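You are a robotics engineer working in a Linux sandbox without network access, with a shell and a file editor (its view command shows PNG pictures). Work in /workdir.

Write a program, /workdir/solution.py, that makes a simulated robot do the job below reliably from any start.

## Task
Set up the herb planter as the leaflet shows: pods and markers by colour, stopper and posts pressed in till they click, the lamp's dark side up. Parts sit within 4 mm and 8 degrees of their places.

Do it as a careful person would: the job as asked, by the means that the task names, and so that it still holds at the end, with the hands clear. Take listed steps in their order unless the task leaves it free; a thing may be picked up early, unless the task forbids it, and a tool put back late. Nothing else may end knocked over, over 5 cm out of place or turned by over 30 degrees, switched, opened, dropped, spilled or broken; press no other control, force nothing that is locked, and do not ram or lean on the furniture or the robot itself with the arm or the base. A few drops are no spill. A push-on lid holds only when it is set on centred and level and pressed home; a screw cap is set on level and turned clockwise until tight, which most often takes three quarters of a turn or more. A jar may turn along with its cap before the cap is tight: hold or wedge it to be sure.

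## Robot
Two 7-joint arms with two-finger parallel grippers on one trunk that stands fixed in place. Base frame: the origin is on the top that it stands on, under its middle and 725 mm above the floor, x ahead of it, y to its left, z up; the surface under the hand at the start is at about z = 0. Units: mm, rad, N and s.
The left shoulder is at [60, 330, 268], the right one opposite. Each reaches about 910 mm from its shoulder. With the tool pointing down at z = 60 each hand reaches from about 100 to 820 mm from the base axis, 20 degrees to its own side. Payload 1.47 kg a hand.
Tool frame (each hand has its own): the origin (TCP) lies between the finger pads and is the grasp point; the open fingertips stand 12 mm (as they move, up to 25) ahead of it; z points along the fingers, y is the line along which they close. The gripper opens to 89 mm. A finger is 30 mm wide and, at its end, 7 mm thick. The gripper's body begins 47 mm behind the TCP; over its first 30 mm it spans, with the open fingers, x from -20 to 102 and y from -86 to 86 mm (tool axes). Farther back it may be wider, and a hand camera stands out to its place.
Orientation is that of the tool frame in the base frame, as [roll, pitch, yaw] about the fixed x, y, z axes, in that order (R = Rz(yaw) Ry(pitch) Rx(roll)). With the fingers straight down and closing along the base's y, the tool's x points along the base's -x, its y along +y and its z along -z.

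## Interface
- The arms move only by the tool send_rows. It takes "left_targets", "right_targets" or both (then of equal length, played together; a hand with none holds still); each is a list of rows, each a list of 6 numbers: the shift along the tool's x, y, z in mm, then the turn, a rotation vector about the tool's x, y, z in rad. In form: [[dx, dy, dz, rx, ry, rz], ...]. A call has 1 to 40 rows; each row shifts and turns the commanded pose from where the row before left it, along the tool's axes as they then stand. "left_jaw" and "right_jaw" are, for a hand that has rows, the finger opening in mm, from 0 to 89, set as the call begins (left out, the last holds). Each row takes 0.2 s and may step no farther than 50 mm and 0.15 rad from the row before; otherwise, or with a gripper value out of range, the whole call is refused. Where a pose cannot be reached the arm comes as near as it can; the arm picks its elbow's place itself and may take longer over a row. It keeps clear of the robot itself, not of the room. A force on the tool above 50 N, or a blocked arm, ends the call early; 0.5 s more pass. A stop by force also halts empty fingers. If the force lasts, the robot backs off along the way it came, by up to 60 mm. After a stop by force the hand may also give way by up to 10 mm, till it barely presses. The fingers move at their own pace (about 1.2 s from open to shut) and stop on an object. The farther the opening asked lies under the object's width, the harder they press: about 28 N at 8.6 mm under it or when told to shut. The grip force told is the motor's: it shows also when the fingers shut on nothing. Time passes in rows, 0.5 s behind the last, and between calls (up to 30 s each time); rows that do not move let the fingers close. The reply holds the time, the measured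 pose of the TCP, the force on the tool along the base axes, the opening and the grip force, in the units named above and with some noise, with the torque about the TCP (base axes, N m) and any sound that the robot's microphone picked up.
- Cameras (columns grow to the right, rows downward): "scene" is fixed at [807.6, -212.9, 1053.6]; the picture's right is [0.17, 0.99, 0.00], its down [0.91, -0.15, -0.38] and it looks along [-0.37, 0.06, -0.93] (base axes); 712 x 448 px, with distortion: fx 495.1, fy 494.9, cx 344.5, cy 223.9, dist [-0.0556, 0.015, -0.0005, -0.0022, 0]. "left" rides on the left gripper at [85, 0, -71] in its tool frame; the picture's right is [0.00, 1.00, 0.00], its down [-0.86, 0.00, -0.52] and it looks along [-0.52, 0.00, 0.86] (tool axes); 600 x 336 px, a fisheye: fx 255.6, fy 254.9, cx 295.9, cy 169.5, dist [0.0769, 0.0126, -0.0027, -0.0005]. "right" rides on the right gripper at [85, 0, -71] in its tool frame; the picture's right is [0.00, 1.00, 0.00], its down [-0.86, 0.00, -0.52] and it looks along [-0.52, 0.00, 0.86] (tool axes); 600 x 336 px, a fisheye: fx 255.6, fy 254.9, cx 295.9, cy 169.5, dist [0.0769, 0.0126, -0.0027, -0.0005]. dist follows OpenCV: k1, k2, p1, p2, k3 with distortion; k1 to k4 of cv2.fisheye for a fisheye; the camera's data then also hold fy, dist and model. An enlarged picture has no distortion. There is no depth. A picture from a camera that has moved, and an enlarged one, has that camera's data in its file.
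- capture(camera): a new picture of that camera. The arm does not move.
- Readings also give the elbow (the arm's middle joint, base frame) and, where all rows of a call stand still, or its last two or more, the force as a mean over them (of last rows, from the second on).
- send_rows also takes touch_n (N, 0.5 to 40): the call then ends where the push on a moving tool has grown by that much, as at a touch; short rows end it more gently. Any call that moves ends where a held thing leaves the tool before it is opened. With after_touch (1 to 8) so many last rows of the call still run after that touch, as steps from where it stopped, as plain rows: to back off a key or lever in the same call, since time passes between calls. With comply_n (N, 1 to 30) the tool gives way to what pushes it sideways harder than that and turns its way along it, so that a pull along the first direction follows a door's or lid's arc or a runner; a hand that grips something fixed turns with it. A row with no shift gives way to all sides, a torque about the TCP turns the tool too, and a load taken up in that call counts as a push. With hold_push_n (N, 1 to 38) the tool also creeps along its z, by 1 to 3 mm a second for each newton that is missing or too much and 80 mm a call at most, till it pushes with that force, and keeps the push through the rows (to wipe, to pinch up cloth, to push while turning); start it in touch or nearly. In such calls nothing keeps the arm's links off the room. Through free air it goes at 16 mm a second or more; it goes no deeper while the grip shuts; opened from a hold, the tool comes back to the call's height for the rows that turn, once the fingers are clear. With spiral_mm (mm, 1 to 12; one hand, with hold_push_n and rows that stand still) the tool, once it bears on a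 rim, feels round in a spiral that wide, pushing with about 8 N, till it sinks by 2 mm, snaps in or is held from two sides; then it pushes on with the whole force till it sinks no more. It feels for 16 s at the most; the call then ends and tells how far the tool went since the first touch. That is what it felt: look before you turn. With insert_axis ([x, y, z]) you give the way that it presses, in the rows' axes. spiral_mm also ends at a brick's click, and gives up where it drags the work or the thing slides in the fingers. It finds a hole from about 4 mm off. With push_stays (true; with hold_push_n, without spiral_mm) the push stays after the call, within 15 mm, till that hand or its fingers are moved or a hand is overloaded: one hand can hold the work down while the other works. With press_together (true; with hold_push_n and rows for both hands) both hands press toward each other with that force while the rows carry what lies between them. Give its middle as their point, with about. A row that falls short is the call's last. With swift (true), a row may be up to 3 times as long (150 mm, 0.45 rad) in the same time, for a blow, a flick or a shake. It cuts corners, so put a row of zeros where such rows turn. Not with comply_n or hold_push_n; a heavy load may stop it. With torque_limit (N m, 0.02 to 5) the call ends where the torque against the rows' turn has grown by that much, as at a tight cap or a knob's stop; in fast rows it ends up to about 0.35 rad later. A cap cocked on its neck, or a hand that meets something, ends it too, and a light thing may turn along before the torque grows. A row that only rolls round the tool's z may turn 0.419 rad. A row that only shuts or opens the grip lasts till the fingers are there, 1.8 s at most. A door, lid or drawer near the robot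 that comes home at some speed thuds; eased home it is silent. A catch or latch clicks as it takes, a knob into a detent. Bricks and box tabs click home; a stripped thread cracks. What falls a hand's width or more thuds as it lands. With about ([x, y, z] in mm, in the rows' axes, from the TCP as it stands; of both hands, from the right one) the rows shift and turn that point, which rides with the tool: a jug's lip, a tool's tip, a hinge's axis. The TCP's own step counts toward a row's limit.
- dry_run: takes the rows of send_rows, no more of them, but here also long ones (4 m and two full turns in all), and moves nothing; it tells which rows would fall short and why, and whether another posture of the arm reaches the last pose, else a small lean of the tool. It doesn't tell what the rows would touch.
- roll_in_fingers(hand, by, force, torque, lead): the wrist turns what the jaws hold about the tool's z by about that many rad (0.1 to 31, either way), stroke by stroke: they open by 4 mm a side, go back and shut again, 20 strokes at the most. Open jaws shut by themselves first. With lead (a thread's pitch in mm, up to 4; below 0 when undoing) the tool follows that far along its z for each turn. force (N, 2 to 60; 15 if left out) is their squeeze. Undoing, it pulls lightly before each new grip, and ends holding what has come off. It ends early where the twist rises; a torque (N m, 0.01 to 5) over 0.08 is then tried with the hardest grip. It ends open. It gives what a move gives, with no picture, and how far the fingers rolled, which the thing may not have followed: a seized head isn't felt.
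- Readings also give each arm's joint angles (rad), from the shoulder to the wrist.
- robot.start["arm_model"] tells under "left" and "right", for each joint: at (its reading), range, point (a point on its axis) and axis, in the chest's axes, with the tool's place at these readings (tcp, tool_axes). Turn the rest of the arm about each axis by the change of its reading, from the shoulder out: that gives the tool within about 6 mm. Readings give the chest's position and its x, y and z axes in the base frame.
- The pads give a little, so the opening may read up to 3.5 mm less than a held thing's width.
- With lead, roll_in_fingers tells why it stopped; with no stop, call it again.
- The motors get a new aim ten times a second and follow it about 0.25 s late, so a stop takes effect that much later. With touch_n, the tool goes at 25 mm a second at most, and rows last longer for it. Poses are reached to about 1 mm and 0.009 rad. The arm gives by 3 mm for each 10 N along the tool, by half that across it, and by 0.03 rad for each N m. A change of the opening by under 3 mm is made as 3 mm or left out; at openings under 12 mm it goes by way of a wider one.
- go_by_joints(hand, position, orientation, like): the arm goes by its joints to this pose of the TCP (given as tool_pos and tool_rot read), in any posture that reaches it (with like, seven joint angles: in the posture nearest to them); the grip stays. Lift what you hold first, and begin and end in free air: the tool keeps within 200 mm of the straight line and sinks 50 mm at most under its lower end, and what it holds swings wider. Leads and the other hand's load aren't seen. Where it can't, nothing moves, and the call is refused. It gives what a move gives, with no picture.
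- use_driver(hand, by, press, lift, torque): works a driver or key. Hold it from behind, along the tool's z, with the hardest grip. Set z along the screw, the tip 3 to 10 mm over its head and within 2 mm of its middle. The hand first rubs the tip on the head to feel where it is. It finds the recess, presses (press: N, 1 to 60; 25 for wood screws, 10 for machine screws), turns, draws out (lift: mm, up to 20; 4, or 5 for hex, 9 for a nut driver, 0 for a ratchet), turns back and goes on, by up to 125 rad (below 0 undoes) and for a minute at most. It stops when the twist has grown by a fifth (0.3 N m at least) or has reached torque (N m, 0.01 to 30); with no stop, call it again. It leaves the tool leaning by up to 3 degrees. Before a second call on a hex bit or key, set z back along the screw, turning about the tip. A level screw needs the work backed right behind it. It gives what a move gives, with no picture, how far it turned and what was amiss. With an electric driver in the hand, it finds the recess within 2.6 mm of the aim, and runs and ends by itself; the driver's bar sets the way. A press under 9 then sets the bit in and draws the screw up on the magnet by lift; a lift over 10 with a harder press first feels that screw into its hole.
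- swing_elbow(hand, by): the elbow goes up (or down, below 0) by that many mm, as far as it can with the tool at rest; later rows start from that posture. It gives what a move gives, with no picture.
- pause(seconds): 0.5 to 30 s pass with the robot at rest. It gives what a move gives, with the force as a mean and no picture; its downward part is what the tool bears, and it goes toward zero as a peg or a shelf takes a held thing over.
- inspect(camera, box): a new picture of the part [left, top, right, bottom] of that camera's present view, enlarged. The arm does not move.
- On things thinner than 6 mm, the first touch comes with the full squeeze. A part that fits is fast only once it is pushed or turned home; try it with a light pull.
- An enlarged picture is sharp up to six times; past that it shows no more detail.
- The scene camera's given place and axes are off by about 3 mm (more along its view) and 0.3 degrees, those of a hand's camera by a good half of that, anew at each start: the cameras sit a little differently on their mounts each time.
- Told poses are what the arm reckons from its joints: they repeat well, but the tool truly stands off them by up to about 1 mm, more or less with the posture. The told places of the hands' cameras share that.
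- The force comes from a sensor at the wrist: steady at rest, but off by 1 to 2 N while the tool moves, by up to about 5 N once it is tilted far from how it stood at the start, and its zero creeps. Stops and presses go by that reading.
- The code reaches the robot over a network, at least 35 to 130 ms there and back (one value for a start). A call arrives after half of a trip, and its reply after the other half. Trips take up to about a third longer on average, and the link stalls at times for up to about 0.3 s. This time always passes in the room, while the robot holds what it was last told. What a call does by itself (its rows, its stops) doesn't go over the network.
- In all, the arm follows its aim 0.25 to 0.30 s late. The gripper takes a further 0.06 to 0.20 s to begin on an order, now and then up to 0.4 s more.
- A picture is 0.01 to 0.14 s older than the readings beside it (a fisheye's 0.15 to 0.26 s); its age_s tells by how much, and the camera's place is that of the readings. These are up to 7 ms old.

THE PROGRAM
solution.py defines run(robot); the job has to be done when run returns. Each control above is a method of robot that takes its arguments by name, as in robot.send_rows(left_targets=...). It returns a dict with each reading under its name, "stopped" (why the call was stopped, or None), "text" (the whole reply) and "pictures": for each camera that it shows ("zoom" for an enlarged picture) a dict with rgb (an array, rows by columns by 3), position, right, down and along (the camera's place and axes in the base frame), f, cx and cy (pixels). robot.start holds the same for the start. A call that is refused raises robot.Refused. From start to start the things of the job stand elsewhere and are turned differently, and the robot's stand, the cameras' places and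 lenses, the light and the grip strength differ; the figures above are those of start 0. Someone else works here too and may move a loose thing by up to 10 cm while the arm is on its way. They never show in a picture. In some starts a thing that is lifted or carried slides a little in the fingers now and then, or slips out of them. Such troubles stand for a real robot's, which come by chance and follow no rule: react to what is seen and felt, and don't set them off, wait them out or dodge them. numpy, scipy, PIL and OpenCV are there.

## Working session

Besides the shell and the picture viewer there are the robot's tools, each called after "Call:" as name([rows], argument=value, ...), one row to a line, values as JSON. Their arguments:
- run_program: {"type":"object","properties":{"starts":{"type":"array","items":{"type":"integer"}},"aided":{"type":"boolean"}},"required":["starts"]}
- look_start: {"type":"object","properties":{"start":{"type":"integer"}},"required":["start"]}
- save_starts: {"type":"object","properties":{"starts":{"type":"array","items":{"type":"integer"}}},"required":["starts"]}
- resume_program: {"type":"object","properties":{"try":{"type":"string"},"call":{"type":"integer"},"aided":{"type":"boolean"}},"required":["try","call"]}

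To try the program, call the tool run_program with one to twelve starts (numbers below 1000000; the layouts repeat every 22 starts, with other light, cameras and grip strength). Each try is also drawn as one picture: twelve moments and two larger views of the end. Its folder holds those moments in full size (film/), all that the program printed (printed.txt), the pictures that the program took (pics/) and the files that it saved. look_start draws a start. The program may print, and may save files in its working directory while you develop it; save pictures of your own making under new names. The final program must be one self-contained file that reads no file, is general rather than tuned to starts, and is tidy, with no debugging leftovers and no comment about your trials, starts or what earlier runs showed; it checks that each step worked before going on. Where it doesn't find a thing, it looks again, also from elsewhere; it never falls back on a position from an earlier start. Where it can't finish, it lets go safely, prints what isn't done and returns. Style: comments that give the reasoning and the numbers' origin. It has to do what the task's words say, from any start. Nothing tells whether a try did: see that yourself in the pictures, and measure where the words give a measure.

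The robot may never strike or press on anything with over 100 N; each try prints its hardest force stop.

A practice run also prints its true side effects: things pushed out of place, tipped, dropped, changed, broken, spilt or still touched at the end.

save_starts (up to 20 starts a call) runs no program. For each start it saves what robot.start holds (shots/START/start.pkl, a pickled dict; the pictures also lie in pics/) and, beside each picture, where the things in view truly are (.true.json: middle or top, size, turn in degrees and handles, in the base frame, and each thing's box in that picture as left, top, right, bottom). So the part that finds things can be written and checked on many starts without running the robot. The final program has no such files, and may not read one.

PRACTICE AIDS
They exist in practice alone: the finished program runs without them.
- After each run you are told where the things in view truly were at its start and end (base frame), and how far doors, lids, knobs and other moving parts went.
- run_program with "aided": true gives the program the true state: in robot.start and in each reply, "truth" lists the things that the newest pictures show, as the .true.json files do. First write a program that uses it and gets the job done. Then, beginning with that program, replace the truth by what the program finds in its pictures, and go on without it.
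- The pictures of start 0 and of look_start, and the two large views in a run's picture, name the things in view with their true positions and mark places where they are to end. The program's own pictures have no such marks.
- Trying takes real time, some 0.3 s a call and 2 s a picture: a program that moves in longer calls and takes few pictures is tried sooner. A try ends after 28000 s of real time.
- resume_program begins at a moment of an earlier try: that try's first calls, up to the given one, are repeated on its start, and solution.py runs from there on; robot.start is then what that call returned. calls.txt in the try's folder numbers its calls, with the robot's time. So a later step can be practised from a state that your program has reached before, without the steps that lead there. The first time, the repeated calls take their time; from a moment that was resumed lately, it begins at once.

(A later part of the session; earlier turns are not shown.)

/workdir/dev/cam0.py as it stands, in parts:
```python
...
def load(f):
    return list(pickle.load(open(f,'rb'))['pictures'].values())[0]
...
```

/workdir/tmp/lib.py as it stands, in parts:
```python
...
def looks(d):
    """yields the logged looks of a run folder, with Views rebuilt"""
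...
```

```bash
cd /workdir && awk '$1>=630 && $1<=720' runs/046_start9/log.txt | cut -c1-260 | head -60; cat dev/wrap.py | head -120; cat tmp/seq.py; ls runs/046_start9/film | head -30; cat runs/046_start9/printed.txt
```

```text
631 842s last s0.78/91 [ 0.28 0.17 -0.15]
632 844s grip 15.60 27.70 [-0.3 -0.4 -0.5]
636 850s plan left 0.65 [288.53 5.32 98.67] [ 0. -0. -1.] 24 direct
642 858s measure red marker s0.76/86 moved [-1.07 0.15 0. ] T[-1.5 -0.5 0. ] tilt 0/0 dyaw 0.7
646 863s last s0.76/86 [-0.1 0.17 0.13]
647 865s grip 6.00 26.80 [ 0. -0.4 0.7]
651 869s load s0.73/67 change 0.49 was T[-1.5 -0.9 0.2] tilt 0/0 dyaw 179.7 now T[-1.7 -0.8 0.3] tilt 0/0 dyaw 179.7
652 869s planter s1.00/52 [-0.6 -0.17 -0.08] T[-2. -0.7 0.1] tilt 0/0 dyaw -0.2
654 874s down 0.00 0.28 True [-0.6 -0.5 1.3] T[-0.9 -0.4 0.3] tilt 0/0 dyaw 179.7
656 876s planter s1.00/21 [0.06 0.04 0.06] T[-1.9 -0.7 0.2] tilt 0/0 dyaw -0.2
660 880s check s0.89/52 [-0.09 0.39 0.05] 0.00 T[-1.2 -0.2 0.1] tilt 0/0 dyaw -0.2
660 880s ===== stopper
668 892s load s0.79/50 change 0.22 was T[-266.2 272.3 45.9] tilt 0/0 now T[-266.2 272.3 45.8] tilt 0/0
670 895s down 0.00 17.89 True [-0.4 -0.3 -0.8] T[-265. 272.7 17.9] tilt 0/0
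671 897s again down -0.20 True [ 0.3 -0.3 -0.3]
674 901s ROOM post 0.79
674 901s plan left 0.79 [ 307.31 -117.06 126.99] [ 0. -0. -1.] 34 STAGE
683 918s measure post s0.84/91 moved [-1.24 -0.48 -0. ] T[-266.9 271.5 -0. ] tilt 0/0
690 925s last s0.86/91 [ 0.2 0.27 -0.08]
691 927s grip 16.10 27.70 [-0.3 -0.8 0.7]
692 928s TRUTH MOVED seedling dome [511.0, -97.0, 91.0] -> [460.0, -175.0, 38.0] 90
695 933s plan right 0.79 [300.52 -53.51 46.67] [-0. -0. -1.] 48 direct
701 941s measure stopper s0.98/36 moved [ 0.11 0.37 -0. ] T[-0.4 -0.1 -0. ] tilt 0/0
705 945s last s0.00/42 [0. 0. 0.]
706 947s TROUBLE the stopper is not between the fingers
720 954s again MISSED seedling dome [460.0, -175.0, 38.0]; dome [509. -98. 91.] t0.0; post [381. 559. 332.] t0.0
720 954s ===== stopper


# ---- development wrapper
import pickle, time, traceback, os
np.set_printoptions(precision=2, suppress=True, linewidth=200)
class Spy:
    def __init__(s, robot):
        s.r, s.start, s.n, s.t = robot, robot.start, 0, 0.0; s.Refused = robot.Refused
        s.truth = list(robot.start.get('truth') or []); s.f = open('calls.log', 'w'); s.fresh = []
    def __getattr__(s, name):
        def call(**kw):
            r = getattr(s.r, name)(**kw); s.n += 1; s.t = r.get('time_s', s.t)
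            for p in (r.get('pictures') or {}).values(): p['n'] = s.n
            k = {a: (len(b) if 'targets' in a else np.round(b, 2).tolist() if isinstance(b, list) else b) for a, b in kw.items()}
            if name == 'go_by_joints' and np.abs(np.subtract(r[kw['hand'] + '_joint angles'], kw['like'])).max() > .2: log('POSTURE', np.array(kw['like']), np.array(r[kw['hand'] + '_joint angles']))
            odd = [l for l in r['text'].split('\n') if l and not l.startswith(('left_', 'right_', 'chest', 'time_s', 'left joints', 'right joints', 'truth', 'stops so far'))]
            print(s.n, s.t, name, k, '|'.join(odd)[:600] if name != 'inspect' else '', file=s.f, flush=True)
            odd = [l for l in odd if 'by as much as was asked' not in l]
            if name in ('send_rows', 'pause', 'go_by_joints') and odd and VERBOSE(odd): log('   >>', '|'.join(odd)[:400])
            if r.get('truth'): s.update(r['truth'])
            return r
        return call
    def update(s, new):
        s.fresh = new; old = list(s.truth); rest = []
        for t in new:
            c = [o for o in old if o['name'] == t['name'] and norm(np.subtract(o['centre'], t['centre'])) < 2.5]
            if c: old.remove(c[0])
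            else: rest.append(t)
        for t in rest:
            c = sorted([o for o in old if o['name'] == t['name']], key=lambda o: norm(np.subtract(o['centre'], t['centre'])))
            if c:
                s.truth.remove(c[0])
                if CUR[0] is None or shape_of(t['name']).name != CUR[0]: log('   TRUTH MOVED', t['name'], c[0]['centre'], '->', t['centre'], t['tilt'])
            s.truth.append(t)
CUR = [None]
def VERBOSE(odd): return True
def shape_of(n):
    w = n.split()
    if 'pod' in w: return PODS[w[0]]
    if 'marker' in w: return MARKERS[w[0]]
    return dict(planter=PLANTER, basket=BASKET, dome=DOME, lamp=LAMP, stopper=STOPPER, post=POST)[w[-1]]
def vs_truth(th):
    c = [t for t in SPY.fresh if shape_of(t['name']) is th.kind]
    if not c: return 'T?'
    t = min(c, key=lambda t: norm(th.middle - t['centre']))
    y = '' if th.kind.is_round else f" dyaw {np.degrees(wrap(heading(th.pose[:, 0]) - np.radians(t['yaw']))):.1f}"
    return f"T{(th.middle - t['centre']).round(1)} tilt {np.degrees(th.tilt):.0f}/{t['tilt']}{y}"
def report(job):
    out = []; left = list(job.world.parts)
    for t in SPY.truth:
        if t['name'] == 'herb planter': continue
        p = min([p for p in left if p.kind is shape_of(t['name'])], key=lambda p: norm(p.middle - t['centre']), default=None)
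        if p is None or norm(p.middle - t['centre']) > 25: out.append(f"MISSED {t['name']} {t['centre']}"); continue
        left.remove(p); e = norm(p.middle - t['centre'])
        if e > 4 or abs(np.degrees(p.tilt) - t['tilt']) > 5: out.append(f"{p.kind.name} e{e:.0f} tilt {np.degrees(p.tilt):.0f}/{t['tilt']}")
    return '; '.join(out + [f"{p.kind.name} {p.middle.round()} t{p.tilt:.1f}" for p in left if SPY.truth or p.tilt > .02] + [f'missing {k.name}' for k in KIT if job.world.missing(k)])
def dump(t): return (t.shape.name, t.shape is not t.kind, t.pose)
def log(*a, views=None):
    if a[0] == '=====': CUR[0] = a[1]
    f = lambda x: f's{x.share:.2f}/{x.samples}' if isinstance(x, Fit) else f'{x:.2f}' if isinstance(x, float) else str(x)
    print(f'{SPY.n} {SPY.t:.0f}s', ' '.join(' '.join(map(f, a)).split()), file=LOG, flush=True)
    if views:
        W = JOB[0].world
        pickle.dump(dict(tag=a[0], views=[(v.n, v.camera, vars(v.robot_solids)) for v in views], fits=[dump(x) for x in a if isinstance(x, Thing)],
            things=[dump(t) for t in [W.planter, W.board, W.leaflet] + W.parts], table=W.table_outline, holders=[(h.kind.name, h.local, h.depth) for h in W.empty_holders], truth=SPY.fresh,
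            arms=[(x.side, x.tool, x.load_pose if x.load else None, x.joints, x.opening) for x in JOB[0].arms]), LOOKS); LOOKS.flush()
_vi = View.__init__
def _v(self, picture, *a): _vi(self, picture, *a); self.n = picture.get('n', 0)
View.__init__ = _v
_ji = Job.__init__; JOB = [None]
def _j(self, *a): JOB[0] = self; _ji(self, *a)
Job.__init__ = _j
_run = run
def run(robot):
    global SPY, LOG, LOOKS
    SPY = Spy(robot); LOG = open('log.txt', 'w'); LOOKS = open('looks.pkl', 'wb'); t0 = time.time(); c0 = time.process_time()
    try: _run(SPY)
    except Exception: log('CRASH', traceback.format_exc())
    log('END real', time.time() - t0, 'cpu', time.process_time() - c0)
import sys,glob,os,json,cv2,numpy as np
d='runs/'+sys.argv[1].replace('_','_start'); t0,t1=map(float,sys.argv[2:4]); cols,w=int(sys.argv[4]),int(sys.argv[5])
calls=[l.split() for l in open(d+'/calls.txt') if l[0].isdigit()]
ins=[(int(c[0]),float(c[1])) for c in calls if c[3]=='inspect']
fs=sorted(glob.glob(d+'/pics/*zoom.png'),key=lambda f:int(os.path.basename(f).split('_')[0])); assert len(fs)==len(ins)
ims=[]
for (n,t),f in zip(ins,fs):
    j=json.load(open(f[:-4]+'.json'))
    if t0<=t<=t1 and j['position'][2]<800:
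        im=cv2.imread(f); s=w/max(im.shape[:2]); im=cv2.resize(im,None,fx=s,fy=s,interpolation=cv2.INTER_AREA); o=np.zeros((w,w,3),np.uint8); o[:im.shape[0],:im.shape[1]]=im
        cv2.putText(o,f'{n} {t:.0f}s',(2,14),0,.5,(255,0,0),2); ims.append(o)
ims+=[0*ims[0]]*(-len(ims)%cols)
cv2.imwrite('tmp/o.png',np.vstack([np.hstack(ims[i:i+cols]) for i in range(0,len(ims),cols)]))
00_0s.png
01_38s.png
02_94s.png
03_141s.png
04_198s.png
05_277s.png
06_430s.png
07_592s.png
08_729s.png
09_855s.png
10_1056s.png
11_1172s.png
Setback: the post is no longer where it was.
Setback: the stopper is not between the fingers.
The planter is set up.
```

```bash
cd /workdir && awk '$1>=470 && $1<=660' runs/046_start9/log.txt | cut -c1-200 | grep -v "last \|grip " | tail -70; python3 tmp/seq.py 046_9 860 946 5 300
```

```text
471 630s measure dome s0.63/281 moved [ 0.22 -0.06 -0.43] T[-1.1 -1. -0.4] tilt 22/22
471 630s plan right 0.73 [587.13 -13.1 44.38] [ 0.09 0.12 -0.99] 70 direct
481 642s measure dome s0.61/282 moved [-0.3 0.69 0.13] T[-0.8 -1. 0.2] tilt 24/24
481 642s plan left 0.65 [590.2 -3.79 44.01] [-0.03 -0.29 -0.96] 70 direct
486 649s measure dome s0.64/423 moved [ 0.06 0.12 -0.36] T[-0.7 -0.8 -0.1] tilt 24/24
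496 662s load s0.95/67 change 0.29 was T[-1.5 -1.4 -0.7] tilt 0/0 now T[-1.4 -1.4 -0.9] tilt 0/0
497 662s planter s0.98/86 [-1.2 -0.9 -0.15] T[-1.7 -0.6 -0. ] tilt 0/0 dyaw -0.2
502 670s down 0.00 -0.36 True [-0.5 -0.3 0.9] T[-1. -1. -0.9] tilt 0/0
504 671s planter s1.00/35 [0.19 0.11 0.14] T[-1.5 -0.5 0.1] tilt 0/0 dyaw -0.2
518 689s planter s0.94/142 [-0.21 -0.19 0.01] T[-1.7 -0.7 0.1] tilt 0/0 dyaw -0.3
518 689s check s0.82/104 [ 0.43 0.25 -0.59] 0.00 T[-1.3 -1.2 -0.4] tilt 0/0
518 689s ===== dome
529 702s measure dome s0.61/282 moved [-0.18 0.08 -0.24] T[-1.3 -0.9 -0.7] tilt 22/22
529 702s plan left 0.77 [649.29 -61.17 43.29] [-0.01 -0.27 -0.96] 70 direct
534 708s measure dome s0.65/423 moved [ 0.17 0.12 -0.48] T[-1.1 -0.8 -1.2] tilt 23/22
546 723s load s0.94/68 change 0.03 was T[-1.3 -1.2 -1. ] tilt 0/1 now T[-1.3 -1.2 -1. ] tilt 0/1
547 723s planter s0.99/50 [-0.11 -0. -0.01] T[-1.8 -0.7 0.1] tilt 0/0 dyaw -0.2
549 728s down 0.00 -0.72 True [-0.1 -0.4 1. ] T[-1.5 -1.2 -1.2] tilt 0/1
551 729s planter s1.00/63 [0.03 0.16 0.03] T[-1.8 -0.5 0.1] tilt 0/0 dyaw -0.2
565 747s planter s0.95/128 [-0.19 -0.31 -0.12] T[-2. -0.8 0. ] tilt 0/0 dyaw -0.3
565 747s check s0.89/104 [ 0.32 -0.12 -0.43] 0.00 T[-0.7 -1.6 -0.5] tilt 0/0
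565 747s ===== green marker
565 747s ROOM purple marker 0.63
565 747s plan left 0.63 [331.34 49.22 98.67] [-0. -0. -1.] 24 STAGE
568 752s measure purple marker s0.82/86 moved [-0.1 0.05 0. ] T[-0.8 0.3 0. ] tilt 0/0 dyaw -0.1
577 762s TRUTH MOVED purple herb marker [332.0, 50.0, 52.0] -> [333.0, 50.0, 87.0] 0
578 764s TRUTH MOVED purple herb marker [333.0, 50.0, 87.0] -> [332.0, 49.0, 122.0] 0
579 766s TRUTH MOVED purple herb marker [332.0, 49.0, 122.0] -> [443.0, 463.0, 291.0] 0
580 767s TRUTH MOVED purple herb marker [443.0, 463.0, 291.0] -> [380.0, 561.0, 334.0] 0
580 767s plan right 0.63 [244.81 -38.57 98.67] [ 0. -0. -1.] 24 direct
586 776s measure green marker s0.81/75 moved [0.52 0.22 0. ] T[ 0.3 -0.4 0. ] tilt 0/0 dyaw -0.9
595 791s load s0.77/69 change 0.18 was T[0. 0.2 0.2] tilt 0/0 dyaw -0.2 now T[0.1 0.4 0.2] tilt 0/0 dyaw -0.2
596 791s planter s0.99/76 [1.48 1.18 0.06] T[-0.5 0.4 0.1] tilt 0/0 dyaw 0.1
598 796s down 0.00 0.06 True [-0.1 -0.4 0.5] T[-0.2 0.7 0.1] tilt 0/0 dyaw -0.2
600 797s planter s0.98/70 [ 0.02 0.14 -0.19] T[-0.5 0.5 -0.1] tilt 0/0 dyaw -0.0
604 801s check s0.81/42 [-0.45 -0.71 -0.12] 0.06 T[ 1. 0.6 -0.1] tilt 0/4 dyaw 180.0
604 801s ===== purple marker
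609 812s load s0.71/69 change 0.22 was T[-2.1 -0.1 -0.2] tilt 0/0 dyaw 179.8 now T[-1.9 -0. -0.2] tilt 0/0 dyaw 179.8
610 812s planter s0.99/39 [-0.92 -1.06 0.3 ] T[-1.4 -0.5 0.2] tilt 0/0 dyaw -0.2
613 819s down 0.00 0.13 True [-0.2 0.2 1.6] T[-1.6 -0.4 0.3] tilt 0/0 dyaw 179.8
615 820s planter s0.99/19 [ 0.01 -0.38 -0.01] T[-1.4 -0.9 0.2] tilt 0/0 dyaw -0.3
619 825s check s0.84/51 [-0.16 1.75 0.03] 0.01 T[-1.4 0.2 0.1] tilt 0/0 dyaw -0.2
619 825s ===== red marker
619 825s ROOM post 0.65
619 825s plan right 0.65 [ 306.52 -116.9 126.99] [-0. -0. -1.] 34 STAGE
627 837s measure post s0.85/91 moved [ 0.79 -0.16 0. ] T[-265.7 271.9 -0. ] tilt 0/0
636 850s plan left 0.65 [288.53 5.32 98.67] [ 0. -0. -1.] 24 direct
642 858s measure red marker s0.76/86 moved [-1.07 0.15 0. ] T[-1.5 -0.5 0. ] tilt 0/0 dyaw 0.7
651 869s load s0.73/67 change 0.49 was T[-1.5 -0.9 0.2] tilt 0/0 dyaw 179.7 now T[-1.7 -0.8 0.3] tilt 0/0 dyaw 179.7
652 869s planter s1.00/52 [-0.6 -0.17 -0.08] T[-2. -0.7 0.1] tilt 0/0 dyaw -0.2
654 874s down 0.00 0.28 True [-0.6 -0.5 1.3] T[-0.9 -0.4 0.3] tilt 0/0 dyaw 179.7
656 876s planter s1.00/21 [0.06 0.04 0.06] T[-1.9 -0.7 0.2] tilt 0/0 dyaw -0.2
660 880s check s0.89/52 [-0.09 0.39 0.05] 0.00 T[-1.2 -0.2 0.1] tilt 0/0 dyaw -0.2
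660 880s ===== stopper
```

View /workdir/tmp/o.png

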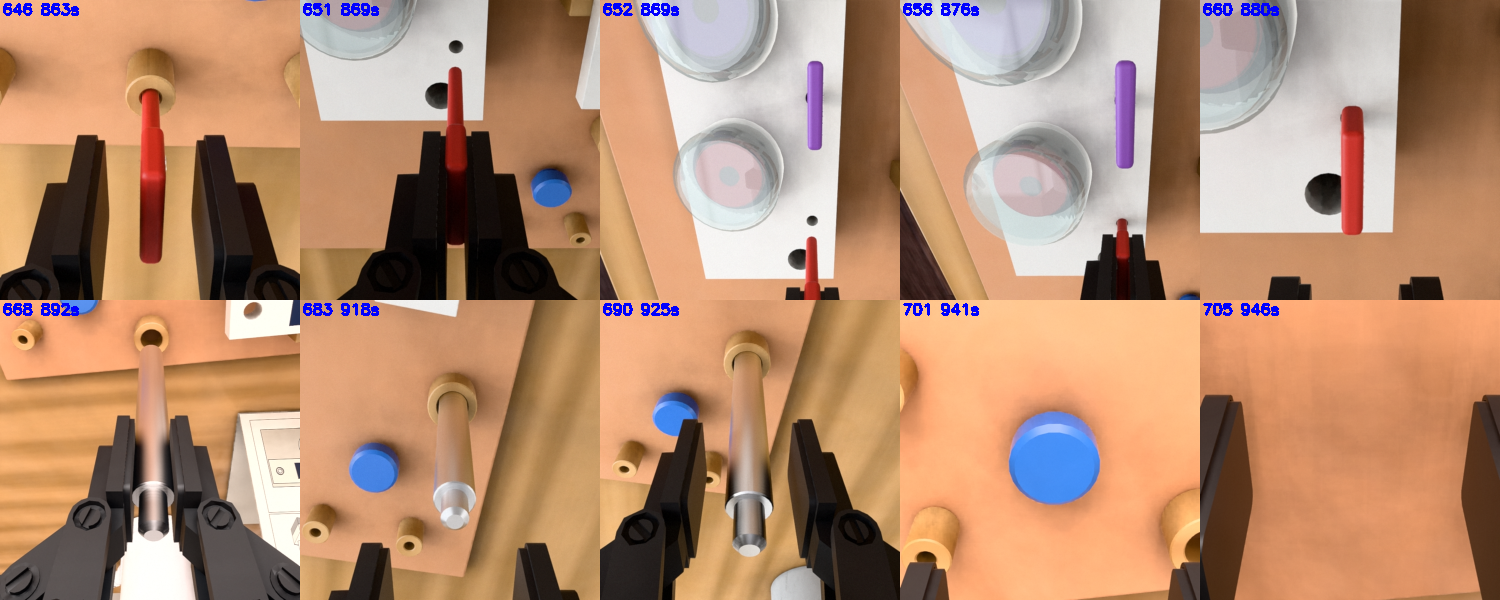

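```bash
cd /workdir && awk '$1>=658 && $1<=692' runs/046_start9/calls.txt | cut -c1-330; cat dev/room.py; ls dev; cat build.sh
```

```text
658 878.5 s send_rows
659 879.7 s pause
660 879.8 s inspect
661 881.6 s send_rows
662 884.2 s go_by_joints
663 885.6 s go_by_joints
664 886.7 s send_rows
665 889.1 s go_by_joints
666 890.9 s send_rows
667 892.1 s pause
668 892.2 s inspect
669 893.2 s send_rows
670 894.9 s send_rows
671 897.2 s send_rows
672 898.4 s pause
673 899.4 s send_rows
674 900.8 s send_rows
675 905.4 s send_rows
676 907.7 s go_by_joints
677 908.6 s go_by_joints
678 910.6 s send_rows
679 912.6 s go_by_joints
680 915.0 s go_by_joints
681 916.5 s send_rows
682 917.7 s pause
683 917.8 s inspect
684 918.9 s send_rows
685 921.3 s send_rows
686 922.1 s send_rows
687 923.0 s send_rows
688 923.8 s send_rows
689 925.0 s pause
690 925.1 s inspect
691 926.6 s send_rows
692 927.9 s send_rows
# practice only: lifts a neighbour wherever there is one
_nm = Planner.next_move
def _next(self, parts, seat):
    if len(self.free_arms()) == 2 and seat.kind is not LAMP and seat.kind is not POST:
        c = self.make_room(min(parts, key=lambda p: p.tilt), seat)
        if c.arm: log('ROOM', c.detail.part.kind.name, c.cost); return NO_CHOICE
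    return _nm(self, parts, seat)
Planner.next_move = _next
base0.py
cam0.py
collect.py
drag.py
drop.py
drop2.py
edge.py
room.py
sh.py
stop.py
wrap.py
x.py
x1.py
x2.py
#!/bin/bash
cd /workdir
if [ "$1" = final ]; then cat src/[a-z]_*.py | grep -v '#DEV' > solution.py; else cat src/[a-z]_*.py dev/wrap.py $1 > solution.py; fi
python3 -c "import solution" && wc -l solution.py
```

```bash
cd /workdir && cat > tmp/q1.py <<'E'
import pickle,sys,numpy as np
f=open('runs/046_start9/looks.pkl','rb')
while True:
    try: L=pickle.load(f)
    except EOFError: break
    n=L['views'][-1][0]
    if n<640: continue
    print(n,L['tag'],[(t['name'].split()[0],t['centre'],t.get('yaw'),t['tilt']) for t in L['truth'] if 'marker' in t['name'] or 'dome' in t['name'] and t['centre'][1]<-80 or 'planter' in t['name']])
E
python3 tmp/q1.py | cut -c1-330; awk '$1>=692' runs/046_start9/log.txt | grep -v "nudge\|ease\|last \|grip " | cut -c1-200 | head -60
```

```text
642 measure [('herb', [552.0, -156.0, 42.0], 135.0, 0), ('seedling', [560.0, -147.0, 91.0], 169.0, 0), ('green', [554.0, -202.0, 80.0], -45.0, 4), ('seedling', [510.0, -97.0, 91.0], -103.0, 0), ('purple', [506.0, -153.0, 80.0], 135.0, 0), ('seedling', [611.0, -197.0, 91.0], 123.0, 0), ('red', [289.0, 6.0, 52.0], 135.0, 0)]
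646 last [('herb', [552.0, -156.0, 42.0], 135.0, 0), ('seedling', [560.0, -147.0, 91.0], 169.0, 0), ('green', [554.0, -202.0, 80.0], -45.0, 4), ('seedling', [510.0, -97.0, 91.0], -103.0, 0), ('purple', [506.0, -153.0, 80.0], 135.0, 0), ('seedling', [611.0, -197.0, 91.0], 123.0, 0), ('red', [289.0, 6.0, 52.0], 135.0, 0)]
651 load [('herb', [552.0, -156.0, 42.0], 135.0, 0), ('seedling', [560.0, -147.0, 91.0], 169.0, 0), ('green', [554.0, -202.0, 80.0], -45.0, 4), ('seedling', [510.0, -97.0, 91.0], -103.0, 0), ('purple', [506.0, -153.0, 80.0], 135.0, 0), ('seedling', [611.0, -197.0, 91.0], 123.0, 0), ('red', [457.0, -102.0, 137.0], 135.0, 0)]
652 planter [('herb', [552.0, -156.0, 42.0], 135.0, 0), ('seedling', [560.0, -147.0, 91.0], 169.0, 0), ('green', [554.0, -202.0, 80.0], -45.0, 4), ('seedling', [510.0, -97.0, 91.0], -103.0, 0), ('purple', [506.0, -153.0, 80.0], 135.0, 0), ('seedling', [611.0, -197.0, 91.0], 123.0, 0), ('red', [457.0, -102.0, 137.0], 135.0, 0)]
656 planter [('herb', [552.0, -156.0, 42.0], 135.0, 0), ('seedling', [560.0, -147.0, 91.0], 169.0, 0), ('green', [554.0, -202.0, 80.0], -45.0, 4), ('seedling', [510.0, -97.0, 91.0], -103.0, 0), ('purple', [506.0, -153.0, 80.0], 135.0, 0), ('seedling', [611.0, -197.0, 91.0], 123.0, 0), ('red', [456.0, -103.0, 80.0], 135.0, 0)]
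660 check [('herb', [552.0, -156.0, 42.0], 135.0, 0), ('seedling', [560.0, -147.0, 91.0], 169.0, 0), ('green', [554.0, -202.0, 80.0], -45.0, 4), ('seedling', [510.0, -97.0, 91.0], -103.0, 0), ('purple', [506.0, -153.0, 80.0], 135.0, 0), ('seedling', [611.0, -197.0, 91.0], 123.0, 0), ('red', [456.0, -103.0, 80.0], 135.0, 0)]
668 load [('herb', [552.0, -156.0, 42.0], 135.0, 0), ('seedling', [560.0, -147.0, 91.0], 169.0, 0), ('green', [554.0, -202.0, 80.0], -45.0, 4), ('seedling', [510.0, -97.0, 91.0], -103.0, 0), ('purple', [506.0, -153.0, 80.0], 135.0, 0), ('seedling', [611.0, -197.0, 91.0], 123.0, 0), ('red', [456.0, -103.0, 80.0], 135.0, 0)]
683 measure [('herb', [552.0, -156.0, 42.0], 135.0, 0), ('seedling', [560.0, -147.0, 91.0], 169.0, 0), ('green', [554.0, -202.0, 80.0], -45.0, 4), ('seedling', [510.0, -97.0, 91.0], -103.0, 0), ('purple', [506.0, -153.0, 80.0], 135.0, 0), ('seedling', [611.0, -197.0, 91.0], 123.0, 0), ('red', [456.0, -103.0, 80.0], 135.0, 0)]
690 last [('herb', [552.0, -156.0, 42.0], 135.0, 0), ('seedling', [560.0, -147.0, 91.0], 169.0, 0), ('green', [554.0, -202.0, 80.0], -45.0, 4), ('seedling', [510.0, -97.0, 91.0], -103.0, 0), ('purple', [506.0, -153.0, 80.0], 135.0, 0), ('seedling', [611.0, -197.0, 91.0], 123.0, 0), ('red', [456.0, -103.0, 80.0], 135.0, 0)]
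701 measure [('herb', [552.0, -156.0, 42.0], 135.0, 0), ('seedling', [560.0, -147.0, 91.0], 169.0, 0), ('green', [554.0, -202.0, 80.0], -45.0, 4), ('seedling', [460.0, -175.0, 38.0], 45.0, 90), ('purple', [506.0, -154.0, 80.0], -157.0, 4), ('seedling', [611.0, -196.0, 91.0], 123.0, 0), ('red', [455.0, -102.0, 80.0], -15.0, 3)]
705 last [('herb', [552.0, -156.0, 42.0], 135.0, 0), ('seedling', [560.0, -147.0, 91.0], 169.0, 0), ('green', [554.0, -202.0, 80.0], -45.0, 4), ('seedling', [460.0, -175.0, 38.0], 45.0, 90), ('purple', [506.0, -154.0, 80.0], -157.0, 4), ('seedling', [611.0, -196.0, 91.0], 123.0, 0), ('red', [455.0, -102.0, 80.0], -15.0, 3)]
720 again [('herb', [552.0, -156.0, 42.0], 135.0, 0), ('seedling', [560.0, -147.0, 91.0], 169.0, 0), ('green', [554.0, -202.0, 80.0], -45.0, 4), ('seedling', [460.0, -175.0, 38.0], 45.0, 90), ('purple', [506.0, -154.0, 80.0], -157.0, 4), ('seedling', [611.0, -196.0, 91.0], 123.0, 0), ('red', [455.0, -102.0, 80.0], -15.0, 3)]
726 load [('herb', [552.0, -156.0, 42.0], 135.0, 0), ('seedling', [560.0, -147.0, 91.0], 169.0, 0), ('green', [554.0, -202.0, 80.0], -45.0, 4), ('seedling', [460.0, -175.0, 38.0], 45.0, 90), ('purple', [506.0, -154.0, 80.0], -157.0, 4), ('seedling', [611.0, -196.0, 91.0], 123.0, 0), ('red', [455.0, -102.0, 80.0], -15.0, 3)]
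736 measure [('herb', [552.0, -156.0, 42.0], 135.0, 0), ('seedling', [560.0, -147.0, 91.0], 169.0, 0), ('green', [554.0, -202.0, 80.0], -45.0, 4), ('seedling', [460.0, -175.0, 38.0], 45.0, 90), ('purple', [506.0, -154.0, 80.0], -157.0, 4), ('seedling', [611.0, -196.0, 91.0], 123.0, 0), ('red', [455.0, -102.0, 80.0], -15.0, 3)]
740 last [('herb', [552.0, -156.0, 42.0], 135.0, 0), ('seedling', [560.0, -147.0, 91.0], 169.0, 0), ('green', [554.0, -202.0, 80.0], -45.0, 4), ('seedling', [460.0, -175.0, 38.0], 45.0, 90), ('purple', [506.0, -154.0, 80.0], -157.0, 4), ('seedling', [611.0, -196.0, 91.0], 123.0, 0), ('red', [455.0, -102.0, 80.0], -15.0, 3)]
751 measure [('herb', [552.0, -156.0, 42.0], 135.0, 0), ('seedling', [560.0, -147.0, 91.0], 169.0, 0), ('green', [554.0, -202.0, 80.0], -45.0, 4), ('seedling', [460.0, -175.0, 38.0], 45.0, 90), ('purple', [506.0, -154.0, 80.0], -157.0, 4), ('seedling', [611.0, -196.0, 91.0], 123.0, 0), ('red', [455.0, -102.0, 80.0], -15.0, 3)]
756 last [('herb', [552.0, -156.0, 42.0], 135.0, 0), ('seedling', [560.0, -147.0, 91.0], 169.0, 0), ('green', [554.0, -202.0, 80.0], -45.0, 4), ('seedling', [460.0, -175.0, 38.0], 45.0, 90), ('purple', [506.0, -154.0, 80.0], -157.0, 4), ('seedling', [611.0, -196.0, 91.0], 123.0, 0), ('red', [455.0, -102.0, 80.0], -15.0, 3)]
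761 load [('herb', [552.0, -156.0, 42.0], 135.0, 0), ('seedling', [560.0, -147.0, 91.0], 169.0, 0), ('green', [554.0, -202.0, 80.0], -45.0, 4), ('seedling', [460.0, -175.0, 38.0], 45.0, 90), ('purple', [506.0, -154.0, 80.0], -157.0, 4), ('seedling', [611.0, -196.0, 91.0], 123.0, 0), ('red', [455.0, -102.0, 80.0], -15.0, 3)]
762 planter [('herb', [552.0, -156.0, 42.0], 135.0, 0), ('seedling', [560.0, -147.0, 91.0], 169.0, 0), ('green', [554.0, -202.0, 80.0], -45.0, 4), ('seedling', [460.0, -175.0, 38.0], 45.0, 90), ('purple', [506.0, -154.0, 80.0], -157.0, 4), ('seedling', [611.0, -196.0, 91.0], 123.0, 0), ('red', [455.0, -102.0, 80.0], -15.0, 3)]
766 planter [('herb', [552.0, -156.0, 42.0], 135.0, 0), ('seedling', [560.0, -147.0, 91.0], 169.0, 0), ('green', [554.0, -202.0, 80.0], -45.0, 4), ('seedling', [460.0, -175.0, 38.0], 45.0, 90), ('purple', [506.0, -154.0, 80.0], -157.0, 4), ('seedling', [611.0, -196.0, 91.0], 123.0, 0), ('red', [455.0, -102.0, 80.0], -15.0, 3)]
780 check [('herb', [552.0, -156.0, 42.0], 135.0, 0), ('seedling', [560.0, -147.0, 91.0], 169.0, 0), ('green', [554.0, -202.0, 80.0], -45.0, 4), ('seedling', [460.0, -175.0, 38.0], 45.0, 90), ('purple', [506.0, -154.0, 80.0], -157.0, 4), ('seedling', [611.0, -197.0, 91.0], 123.0, 0), ('red', [455.0, -102.0, 80.0], -15.0, 3)]
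789 load [('herb', [552.0, -156.0, 42.0], 135.0, 0), ('seedling', [560.0, -147.0, 91.0], 169.0, 0), ('green', [554.0, -202.0, 80.0], -45.0, 4), ('seedling', [460.0, -175.0, 38.0], 45.0, 90), ('purple', [506.0, -154.0, 80.0], -157.0, 4), ('seedling', [611.0, -197.0, 91.0], 123.0, 0), ('red', [455.0, -102.0, 80.0], -15.0, 3)]
804 measure [('herb', [552.0, -156.0, 42.0], 135.0, 0), ('seedling', [560.0, -147.0, 91.0], 169.0, 0), ('green', [554.0, -202.0, 80.0], -45.0, 4), ('seedling', [460.0, -175.0, 38.0], 45.0, 90), ('purple', [506.0, -154.0, 80.0], -157.0, 4), ('seedling', [611.0, -197.0, 91.0], 123.0, 0), ('red', [455.0, -102.0, 80.0], -15.0, 3)]
809 last [('herb', [552.0, -156.0, 42.0], 135.0, 0), ('seedling', [560.0, -147.0, 91.0], 169.0, 0), ('green', [554.0, -202.0, 80.0], -45.0, 4), ('seedling', [460.0, -175.0, 38.0], 45.0, 90), ('purple', [506.0, -154.0, 80.0], -157.0, 4), ('seedling', [611.0, -197.0, 91.0], 123.0, 0), ('red', [455.0, -102.0, 80.0], -15.0, 3)]
814 load [('herb', [552.0, -156.0, 42.0], 135.0, 0), ('seedling', [560.0, -147.0, 91.0], 169.0, 0), ('green', [554.0, -202.0, 80.0], -45.0, 4), ('seedling', [460.0, -175.0, 38.0], 45.0, 90), ('purple', [506.0, -154.0, 80.0], -157.0, 4), ('seedling', [611.0, -197.0, 91.0], 123.0, 0), ('red', [455.0, -102.0, 80.0], -15.0, 3)]
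815 planter [('herb', [552.0, -156.0, 42.0], 135.0, 0), ('seedling', [560.0, -147.0, 91.0], 169.0, 0), ('green', [554.0, -202.0, 80.0], -45.0, 4), ('seedling', [460.0, -175.0, 38.0], 45.0, 90), ('purple', [506.0, -154.0, 80.0], -157.0, 4), ('seedling', [611.0, -197.0, 91.0], 123.0, 0), ('red', [455.0, -102.0, 80.0], -15.0, 3)]
819 planter [('herb', [552.0, -156.0, 42.0], 135.0, 0), ('seedling', [560.0, -147.0, 91.0], 169.0, 0), ('green', [554.0, -202.0, 80.0], -45.0, 4), ('seedling', [460.0, -175.0, 38.0], 45.0, 90), ('purple', [506.0, -154.0, 80.0], -157.0, 4), ('seedling', [611.0, -197.0, 91.0], 123.0, 0), ('red', [455.0, -102.0, 80.0], -15.0, 3)]
843 check [('herb', [551.0, -156.0, 42.0], 135.0, 0), ('seedling', [560.0, -147.0, 91.0], 169.0, 0), ('green', [554.0, -203.0, 80.0], -45.0, 3), ('seedling', [460.0, -175.0, 38.0], 45.0, 90), ('purple', [505.0, -154.0, 80.0], -157.0, 4), ('seedling', [611.0, -197.0, 91.0], 124.0, 0), ('red', [456.0, -104.0, 80.0], -15.0, 0)]
847 measure [('herb', [551.0, -156.0, 42.0], 135.0, 0), ('seedling', [560.0, -147.0, 91.0], 169.0, 0), ('green', [554.0, -203.0, 80.0], -45.0, 3), ('seedling', [460.0, -175.0, 38.0], 45.0, 90), ('purple', [505.0, -154.0, 80.0], -157.0, 4), ('seedling', [611.0, -197.0, 91.0], 124.0, 0), ('red', [456.0, -104.0, 80.0], -15.0, 0)]
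851 last [('herb', [551.0, -156.0, 42.0], 135.0, 0), ('seedling', [560.0, -147.0, 91.0], 169.0, 0), ('green', [554.0, -203.0, 80.0], -45.0, 3), ('seedling', [460.0, -175.0, 38.0], 45.0, 90), ('purple', [505.0, -154.0, 80.0], -157.0, 4), ('seedling', [611.0, -197.0, 91.0], 124.0, 0), ('red', [456.0, -104.0, 80.0], -15.0, 0)]
856 load [('herb', [551.0, -156.0, 42.0], 135.0, 0), ('seedling', [560.0, -147.0, 91.0], 169.0, 0), ('green', [554.0, -203.0, 80.0], -45.0, 3), ('seedling', [460.0, -175.0, 38.0], 45.0, 90), ('purple', [505.0, -154.0, 80.0], -157.0, 4), ('seedling', [611.0, -197.0, 91.0], 124.0, 0), ('red', [456.0, -104.0, 80.0], -15.0, 0)]
857 planter [('herb', [551.0, -156.0, 42.0], 135.0, 0), ('seedling', [560.0, -147.0, 91.0], 169.0, 0), ('green', [554.0, -203.0, 80.0], -45.0, 3), ('seedling', [460.0, -175.0, 38.0], 45.0, 90), ('purple', [505.0, -154.0, 80.0], -157.0, 4), ('seedling', [611.0, -197.0, 91.0], 124.0, 0), ('red', [456.0, -104.0, 80.0], -15.0, 0)]
862 planter [('herb', [551.0, -156.0, 42.0], 135.0, 0), ('seedling', [560.0, -147.0, 91.0], 169.0, 0), ('green', [554.0, -203.0, 80.0], -45.0, 3), ('seedling', [460.0, -175.0, 38.0], 45.0, 90), ('purple', [505.0, -154.0, 80.0], -157.0, 4), ('seedling', [611.0, -197.0, 91.0], 124.0, 0), ('red', [456.0, -104.0, 80.0], -15.0, 0)]
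877 check [('herb', [551.0, -156.0, 42.0], 135.0, 0), ('seedling', [560.0, -147.0, 91.0], 169.0, 0), ('green', [554.0, -202.0, 80.0], -45.0, 4), ('seedling', [460.0, -175.0, 38.0], 45.0, 90), ('purple', [505.0, -154.0, 80.0], -157.0, 4), ('seedling', [611.0, -197.0, 91.0], 124.0, 0), ('red', [456.0, -104.0, 80.0], -15.0, 0)]
883 measure [('herb', [551.0, -156.0, 42.0], 135.0, 0), ('seedling', [560.0, -147.0, 91.0], 169.0, 0), ('green', [554.0, -202.0, 80.0], -45.0, 4), ('seedling', [460.0, -175.0, 38.0], 45.0, 90), ('purple', [505.0, -154.0, 80.0], -157.0, 4), ('seedling', [611.0, -197.0, 91.0], 124.0, 0), ('red', [456.0, -104.0, 80.0], -15.0, 0)]
887 last [('herb', [551.0, -156.0, 42.0], 135.0, 0), ('seedling', [560.0, -147.0, 91.0], 169.0, 0), ('green', [554.0, -202.0, 80.0], -45.0, 4), ('seedling', [460.0, -175.0, 38.0], 45.0, 90), ('purple', [505.0, -154.0, 80.0], -157.0, 4), ('seedling', [611.0, -197.0, 91.0], 124.0, 0), ('red', [456.0, -104.0, 80.0], -15.0, 0)]
892 load [('herb', [551.0, -156.0, 42.0], 135.0, 0), ('seedling', [560.0, -147.0, 91.0], 169.0, 0), ('green', [554.0, -202.0, 80.0], -45.0, 4), ('seedling', [460.0, -175.0, 38.0], 45.0, 90), ('purple', [505.0, -154.0, 80.0], -157.0, 4), ('seedling', [611.0, -197.0, 91.0], 124.0, 0), ('red', [456.0, -104.0, 80.0], -15.0, 0)]
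893 planter [('herb', [551.0, -156.0, 42.0], 135.0, 0), ('seedling', [560.0, -147.0, 91.0], 169.0, 0), ('green', [554.0, -202.0, 80.0], -45.0, 4), ('seedling', [460.0, -175.0, 38.0], 45.0, 90), ('purple', [505.0, -154.0, 80.0], -157.0, 4), ('seedling', [611.0, -197.0, 91.0], 124.0, 0), ('red', [456.0, -104.0, 80.0], -15.0, 0)]
900 planter [('herb', [551.0, -156.0, 42.0], 135.0, 0), ('seedling', [560.0, -147.0, 91.0], 169.0, 0), ('green', [554.0, -202.0, 80.0], -45.0, 4), ('seedling', [460.0, -175.0, 38.0], 45.0, 90), ('purple', [505.0, -154.0, 80.0], -157.0, 4), ('seedling', [611.0, -197.0, 91.0], 124.0, 0), ('red', [456.0, -104.0, 80.0], -15.0, 0)]
904 check [('herb', [551.0, -156.0, 42.0], 135.0, 0), ('seedling', [560.0, -147.0, 91.0], 169.0, 0), ('green', [554.0, -202.0, 80.0], -45.0, 4), ('seedling', [460.0, -175.0, 38.0], 45.0, 90), ('purple', [505.0, -154.0, 80.0], -157.0, 4), ('seedling', [611.0, -197.0, 91.0], 124.0, 0), ('red', [456.0, -104.0, 80.0], -15.0, 0)]
692 928s TRUTH MOVED seedling dome [511.0, -97.0, 91.0] -> [460.0, -175.0, 38.0] 90
695 933s plan right 0.79 [300.52 -53.51 46.67] [-0. -0. -1.] 48 direct
701 941s measure stopper s0.98/36 moved [ 0.11 0.37 -0. ] T[-0.4 -0.1 -0. ] tilt 0/0
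706 947s TROUBLE the stopper is not between the fingers
720 954s again MISSED seedling dome [460.0, -175.0, 38.0]; dome [509. -98. 91.] t0.0; post [381. 559. 332.] t0.0
720 954s ===== stopper
726 963s load s0.87/52 change 0.53 was T[-267.2 271.2 44.8] tilt 0/0 now T[-267.2 271.6 44.9] tilt 0/0
730 968s down 0.00 0.13 True [ 0.2 -0.8 1.3] T[-266.9 271.8 0.1] tilt 0/0
733 972s ROOM post 0.98
733 972s plan left 0.98 [ 306.07 -117.54 126.99] [ 0. 0. -1.] 34 STAGE
736 978s measure post s0.85/92 moved [0.43 0.53 0. ] T[-266.5 272. 0. ] tilt 0/0
745 991s plan right 0.98 [371.92 -99.81 46.67] [-0. 0. -1.] 48 direct
751 998s measure stopper s0.98/36 moved [ 0.02 -0.16 -0. ] T[-0.1 -1. -0. ] tilt 0/0
761 1012s load s0.76/33 change 0.32 was T[-0.9 -0.6 -0.2] tilt 0/0 now T[-0.8 -0.7 -0.4] tilt 0/0
762 1012s planter s0.93/71 [1.86 0.66 0.14] T[-0.1 -0. 0.3] tilt 0/0 dyaw 0.0
764 1016s down 0.00 0.17 True [-1. -0.5 0.4] T[-0.3 0.2 -0.3] tilt 0/0
766 1017s planter s0.97/47 [ 0.95 0.09 -0. ] T[0.9 0.1 0.3] tilt 0/0 dyaw 0.1
770 1021s >> heard: snap
776 1026s press -0.81 [0.8 0.2 0. ] T[-0.8 -0. -0.3] tilt 0/0
780 1029s check s0.93/23 [0.65 0.86 0.2 ] 0.00 T[1. 0.2 0.5] tilt 0/0
780 1029s ===== post
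789 1043s load s0.91/50 change 0.12 was T[-266.9 272.2 45.2] tilt 0/0 now T[-266.9 272.2 45.2] tilt 0/0
793 1049s down 0.00 0.05 True [ 0. -1.3 0.7] T[-266.6 271.6 0. ] tilt 0/0
796 1053s plan right 0.40 [ 572.74 -388.98 126.99] [ 0. -0. -1.] 34 direct
804 1063s measure post s0.80/93 moved [-0.14 -0.41 -0. ] T[-0.4 -0.4 -0. ] tilt 0/0
814 1074s load s0.83/50 change 0.50 was T[-0.9 -0.5 0.2] tilt 0/0 now T[-0.7 -0.5 -0.2] tilt 0/0
815 1074s planter s0.96/58 [-0.9 -0.46 -0.09] T[-0. -0.4 0.2] tilt 0/0 dyaw 0.0
817 1079s down 0.00 0.53 True [-0.1 -0.7 0. ] T[ 0.8 -0.3 -0.1] tilt 0/1
819 1080s planter s0.97/48 [ 0.25 0.12 -0.14] T[ 0.2 -0.3 0.1] tilt 0/0 dyaw 0.0
830 1090s >> heard: snap
839 1097s press -5.51 [1.6 0.1 0. ] T[ 0.6 -0.5 -5.3] tilt 0/0
843 1100s check s0.71/55 [0.21 0.04 0.06] 0.00 T[ 0.4 -0.5 0.3] tilt 0/0
843 1100s ===== post
843 1100s plan right 0.18 [ 306.5 -117.01 126.99] [ 0. 0. -1.] 34 direct
847 1105s measure post s0.81/92 moved [ 1.24 0.4 -0. ] T[-323.3 149.4 -28. ] tilt 0/0
856 1118s load s0.71/49 change 0.47 was T[-188.9 188.7 56.8] tilt 0/0 now T[-188.8 188.9 56.5] tilt 0/0
857 1118s planter s0.96/60 [-0.57 0.78 -0.01] T[0.7 0.5 0.1] tilt 0/0 dyaw 0.2
860 1123s down 0.00 1.19 True [ 0.6 -0.4 0.3] T[-190.1 189.6 1.1] tilt 0/0
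862 1124s planter s0.97/41 [-0.49 0.05 -0.1 ] T[ 0.2 0.6 -0. ] tilt 0/0 dyaw 0.2
867 1128s >> heard: snap
873 1133s press 0.00 [ 1.4 -0.3 0.1] T[-189.4 189.2 -0.2] tilt 0/0
877 1137s check s0.82/55 [-0.32 -0.36 0.16] 0.01 T[-190.5 189.4 -0.2] tilt 0/0
877 1137s ===== lamp
877 1137s plan right 0.03 [ 465.41 -241.12 72.26] [-0. 0. -1.] 54 direct
883 1145s measure lamp s0.96/168 moved [1.81 0.46 0. ] T[ 0.2 -0.7 -0.7] tilt 0/0 dyaw -0.1
892 1156s load s0.93/110 change 0.40 was T[ 0.4 -0.2 -0.6] tilt 0/0 dyaw -180.0 now T[ 0.2 -0.3 -0.6] tilt 0/0 dyaw 179.9
893 1156s planter s0.92/11 [-0.16 -0.16 -0.01] T[ 0. 0.4 -0.1] tilt 0/0 dyaw 0.2
898 1164s down 0.00 0.47 True [-0.4 -0.5 0.4] T[-0.1 -0.5 -0.3] tilt 0/0 dyaw -179.9
900 1165s planter s0.67/8 [-0.14 -0.14 -0.02] T[ 0. 0.4 -0.1] tilt 0/0 dyaw 0.2
904 1169s check s0.90/156 [-0.13 -0.73 0.02] 0.00 T[-0.5 0. -0.8] tilt 0/0 dyaw 0.2
906 1172s END real 1381.49 cpu 64.09
```

View /workdir/runs/046_start9/film/09_855s.png

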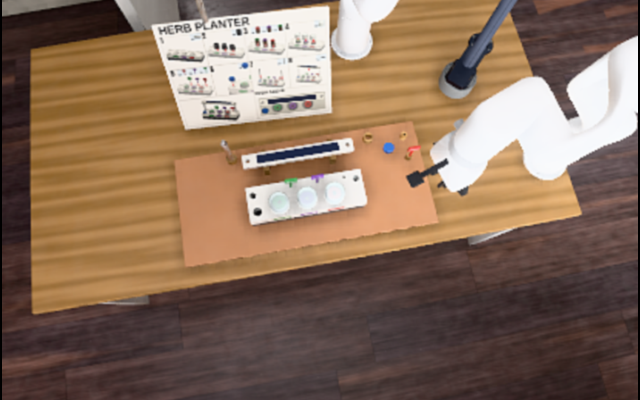

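```bash
cd /workdir && cat > solution.py <<'E'
import numpy as np
def show(tag, r):
    print(tag, r.get('time_s'), r.get('left_tool_pos'), r.get('left_contact_force'), r.get('left_elbow'), r.get('right_tool_pos'), [l for l in r['text'].split('\n') if 'heard' in l or 'stopped' in l])
    print('    ', [(t['name'].split()[0], t['centre'], t.get('yaw'), t['tilt']) for t in r.get('truth') or [] if 'red herb' in t['name'] or 'purple herb m' in t['name'] or 'dome' in t['name'] and t['centre'][0] < 530 or 'stopper' in t['name']])
def run(robot):
    show('start', robot.start)
    robot.capture(camera='scene')
    show('close', robot.send_rows(left_targets=[[0]*6], left_jaw=4.0))
    for i in range(7):
        show('up', robot.send_rows(left_targets=[[0, 0, -5, 0, 0, 0]]))
        robot.capture(camera='scene')
    show('wait', robot.pause(seconds=3))
E
```

```text
(no output)
```

Call:
resume_program(try="046_start9", call=690, aided=true)

```text
start 9: the program ran to its end; ended at 937 s after 17 calls; force stops 0; side effects: herb post1 is still touched; picture: runs/047_start9/film.png
truly, at the start (base frame, mm): herb planter middle [552.0, -156.0, 42.0], turned 135.0 degrees; seed basket middle [676.0, -563.0, 22.0], turned 147.0 degrees; green seed pod middle [668.0, -371.0, 36.0], turned 135.0 degrees; seedling dome middle [589.0, -8.0, 27.0], turned -147.0 degrees; green herb marker middle [245.0, -38.0, 52.0], turned 135.0 degrees; seed basket middle [768.0, -366.0, 34.0], turned -158.0 degrees; purple seed pod middle [361.0, -64.0, 36.0], turned 135.0 degrees; seedling dome middle [649.0, -65.0, 27.0], turned -57.0 degrees; purple herb marker middle [332.0, 49.0, 52.0], turned 135.0 degrees; seed basket middle [377.0, -301.0, 22.0], turned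 135.0 degrees; red seed pod middle [704.0, -332.0, 36.0], turned 121.0 degrees; seedling dome middle [409.0, 100.0, 31.0], turned 174.0 degrees; red herb marker middle [288.0, 6.0, 52.0], turned 135.0 degrees; grow lamp middle [467.0, -240.0, 59.0], turned 135.0 degrees; filler stopper middle [301.0, -53.0, 22.0], turned 135.0 degrees; lamp post middle [573.0, -389.0, 79.0], turned 135.0 degrees
truly, at the end (base frame, mm): herb planter middle [552.0, -156.0, 42.0], turned 135.0 degrees; seed basket middle [610.0, -196.0, 62.0], turned -179.0 degrees; green seed pod middle [609.0, -196.0, 68.0], turned 139.0 degrees; seedling dome middle [560.0, -147.0, 91.0], turned 169.0 degrees; green herb marker middle [554.0, -202.0, 80.0], turned -45.0 degrees; seed basket middle [560.0, -147.0, 62.0], turned -125.0 degrees; purple seed pod middle [561.0, -146.0, 68.0], turned 113.0 degrees; seedling dome middle [510.0, -97.0, 91.0], turned -103.0 degrees; purple herb marker middle [506.0, -153.0, 80.0], turned 135.0 degrees; seed basket middle [511.0, -97.0, 62.0], turned -94.0 degrees; red seed pod middle [512.0, -97.0, 68.0], turned 132.0 degrees; seedling dome middle [611.0, -197.0, 91.0], turned 123.0 degrees; red herb marker middle [456.0, -103.0, 80.0], turned 135.0 degrees; grow lamp middle [467.0, -240.0, 59.0], turned 135.0 degrees; filler stopper middle [301.0, -53.0, 22.0], turned 135.0 degrees; lamp post middle [573.0, -389.0, 79.0], turned 135.0 degrees
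9, 0.5] [122.9, 222.1, 538.0] [380.4, -559.6, 379.8] []
     [('seedling', [510.0, -97.0, 91.0], -103.0, 0), ('purple', [506.0, -153.0, 80.0], 135.0, 0), ('red', [456.0, -103.0, 80.0], 135.0, 0), ('filler', [301.0, -53.0, 22.0], 135.0, 0)]
up 927.5 [306.4, -117.5, 132.1] [-0.2, -0.7, 0.2] [121.8, 224.1, 539.1] [380.4, -559.6, 379.8] []
     [('seedling', [510.0, -97.0, 91.0], -103.0, 0), ('purple', [506.0, -153.0, 80.0], 135.0, 0), ('red', [456.0, -103.0, 80.0], 135.0, 0), ('filler', [301.0, -53.0, 22.0], 135.0, 0)]
up 928.4 [306.4, -117.2, 136.9] [0.0, -0.7, -0.2] [121.1, 225.0, 540.0] [380.4, -559.6, 379.8] []
     [('seedling', [510.0, -97.0, 91.0], -103.0, 0), ('purple', [506.0, -153.0, 80.0], 135.0, 0), ('red', [456.0, -103.0, 80.0], 135.0, 0), ('filler', [301.0, -53.0, 22.0], 135.0, 0)]
up 929.3 [306.3, -117.4, 141.7] [-0.2, -0.6, -0.2] [120.1, 227.1, 541.2] [380.4, -559.6, 379.8] []
     [('seedling', [510.0, -97.0, 91.0], -103.0, 0), ('purple', [506.0, -153.0, 80.0], 135.0, 0), ('red', [456.0, -103.0, 80.0], 135.0, 0), ('filler', [301.0, -53.0, 22.0], 135.0, 0)]
up 930.2 [306.3, -117.2, 146.7] [-0.2, -1.0, -0.3] [119.0, 229.1, 542.0] [380.4, -559.6, 379.8] []
     [('seedling', [510.0, -97.0, 91.0], -103.0, 0), ('purple', [506.0, -153.0, 80.0], 135.0, 0), ('red', [456.0, -103.0, 80.0], 135.0, 0), ('filler', [301.0, -53.0, 22.0], 135.0, 0)]
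up 931.1 [306.0, -117.1, 151.9] [-0.1, -0.5, 0.0] [118.0, 230.9, 543.0] [380.4, -559.6, 379.8] []
     [('seedling', [510.0, -97.0, 91.0], -103.0, 0), ('purple', [506.0, -153.0, 80.0], 135.0, 0), ('red', [456.0, -103.0, 80.0], 135.0, 0), ('filler', [301.0, -53.0, 22.0], 135.0, 0)]
up 932.0 [306.1, -117.1, 157.4] [0.0, -0.7, 0.0] [117.0, 232.9, 542.9] [380.4, -559.6, 379.8] []
     [('seedling', [510.0, -97.0, 91.0], -103.0, 0), ('purple', [506.0, -153.0, 80.0], 135.0, 0), ('red', [456.0, -103.0, 80.0], 135.0, 0), ('filler', [301.0, -53.0, 22.0], 135.0, 0)]
up 933.0 [306.3, -117.4, 162.1] [-0.4, -0.8, -0.2] [116.0, 234.0, 544.0] [380.4, -559.6, 379.8] []
     [('seedling', [510.0, -97.0, 91.0], -103.0, 0), ('purple', [506.0, -153.0, 80.0], 135.0, 0), ('red', [456.0, -103.0, 80.0], 135.0, 0), ('filler', [301.0, -53.0, 22.0], 135.0, 0)]
wait 936.7 [306.2, -117.4, 162.1] [-0.2, -0.7, 0.1] [116.0, 234.0, 544.0] [380.4, -559.6, 379.8] []
     [('seedling', [510.0, -97.0, 91.0], -103.0, 0), ('purple', [506.0, -153.0, 80.0], 135.0, 0), ('red', [456.0, -103.0, 80.0], 135.0, 0), ('filler', [301.0, -53.0, 22.0], 135.0, 0)]
```

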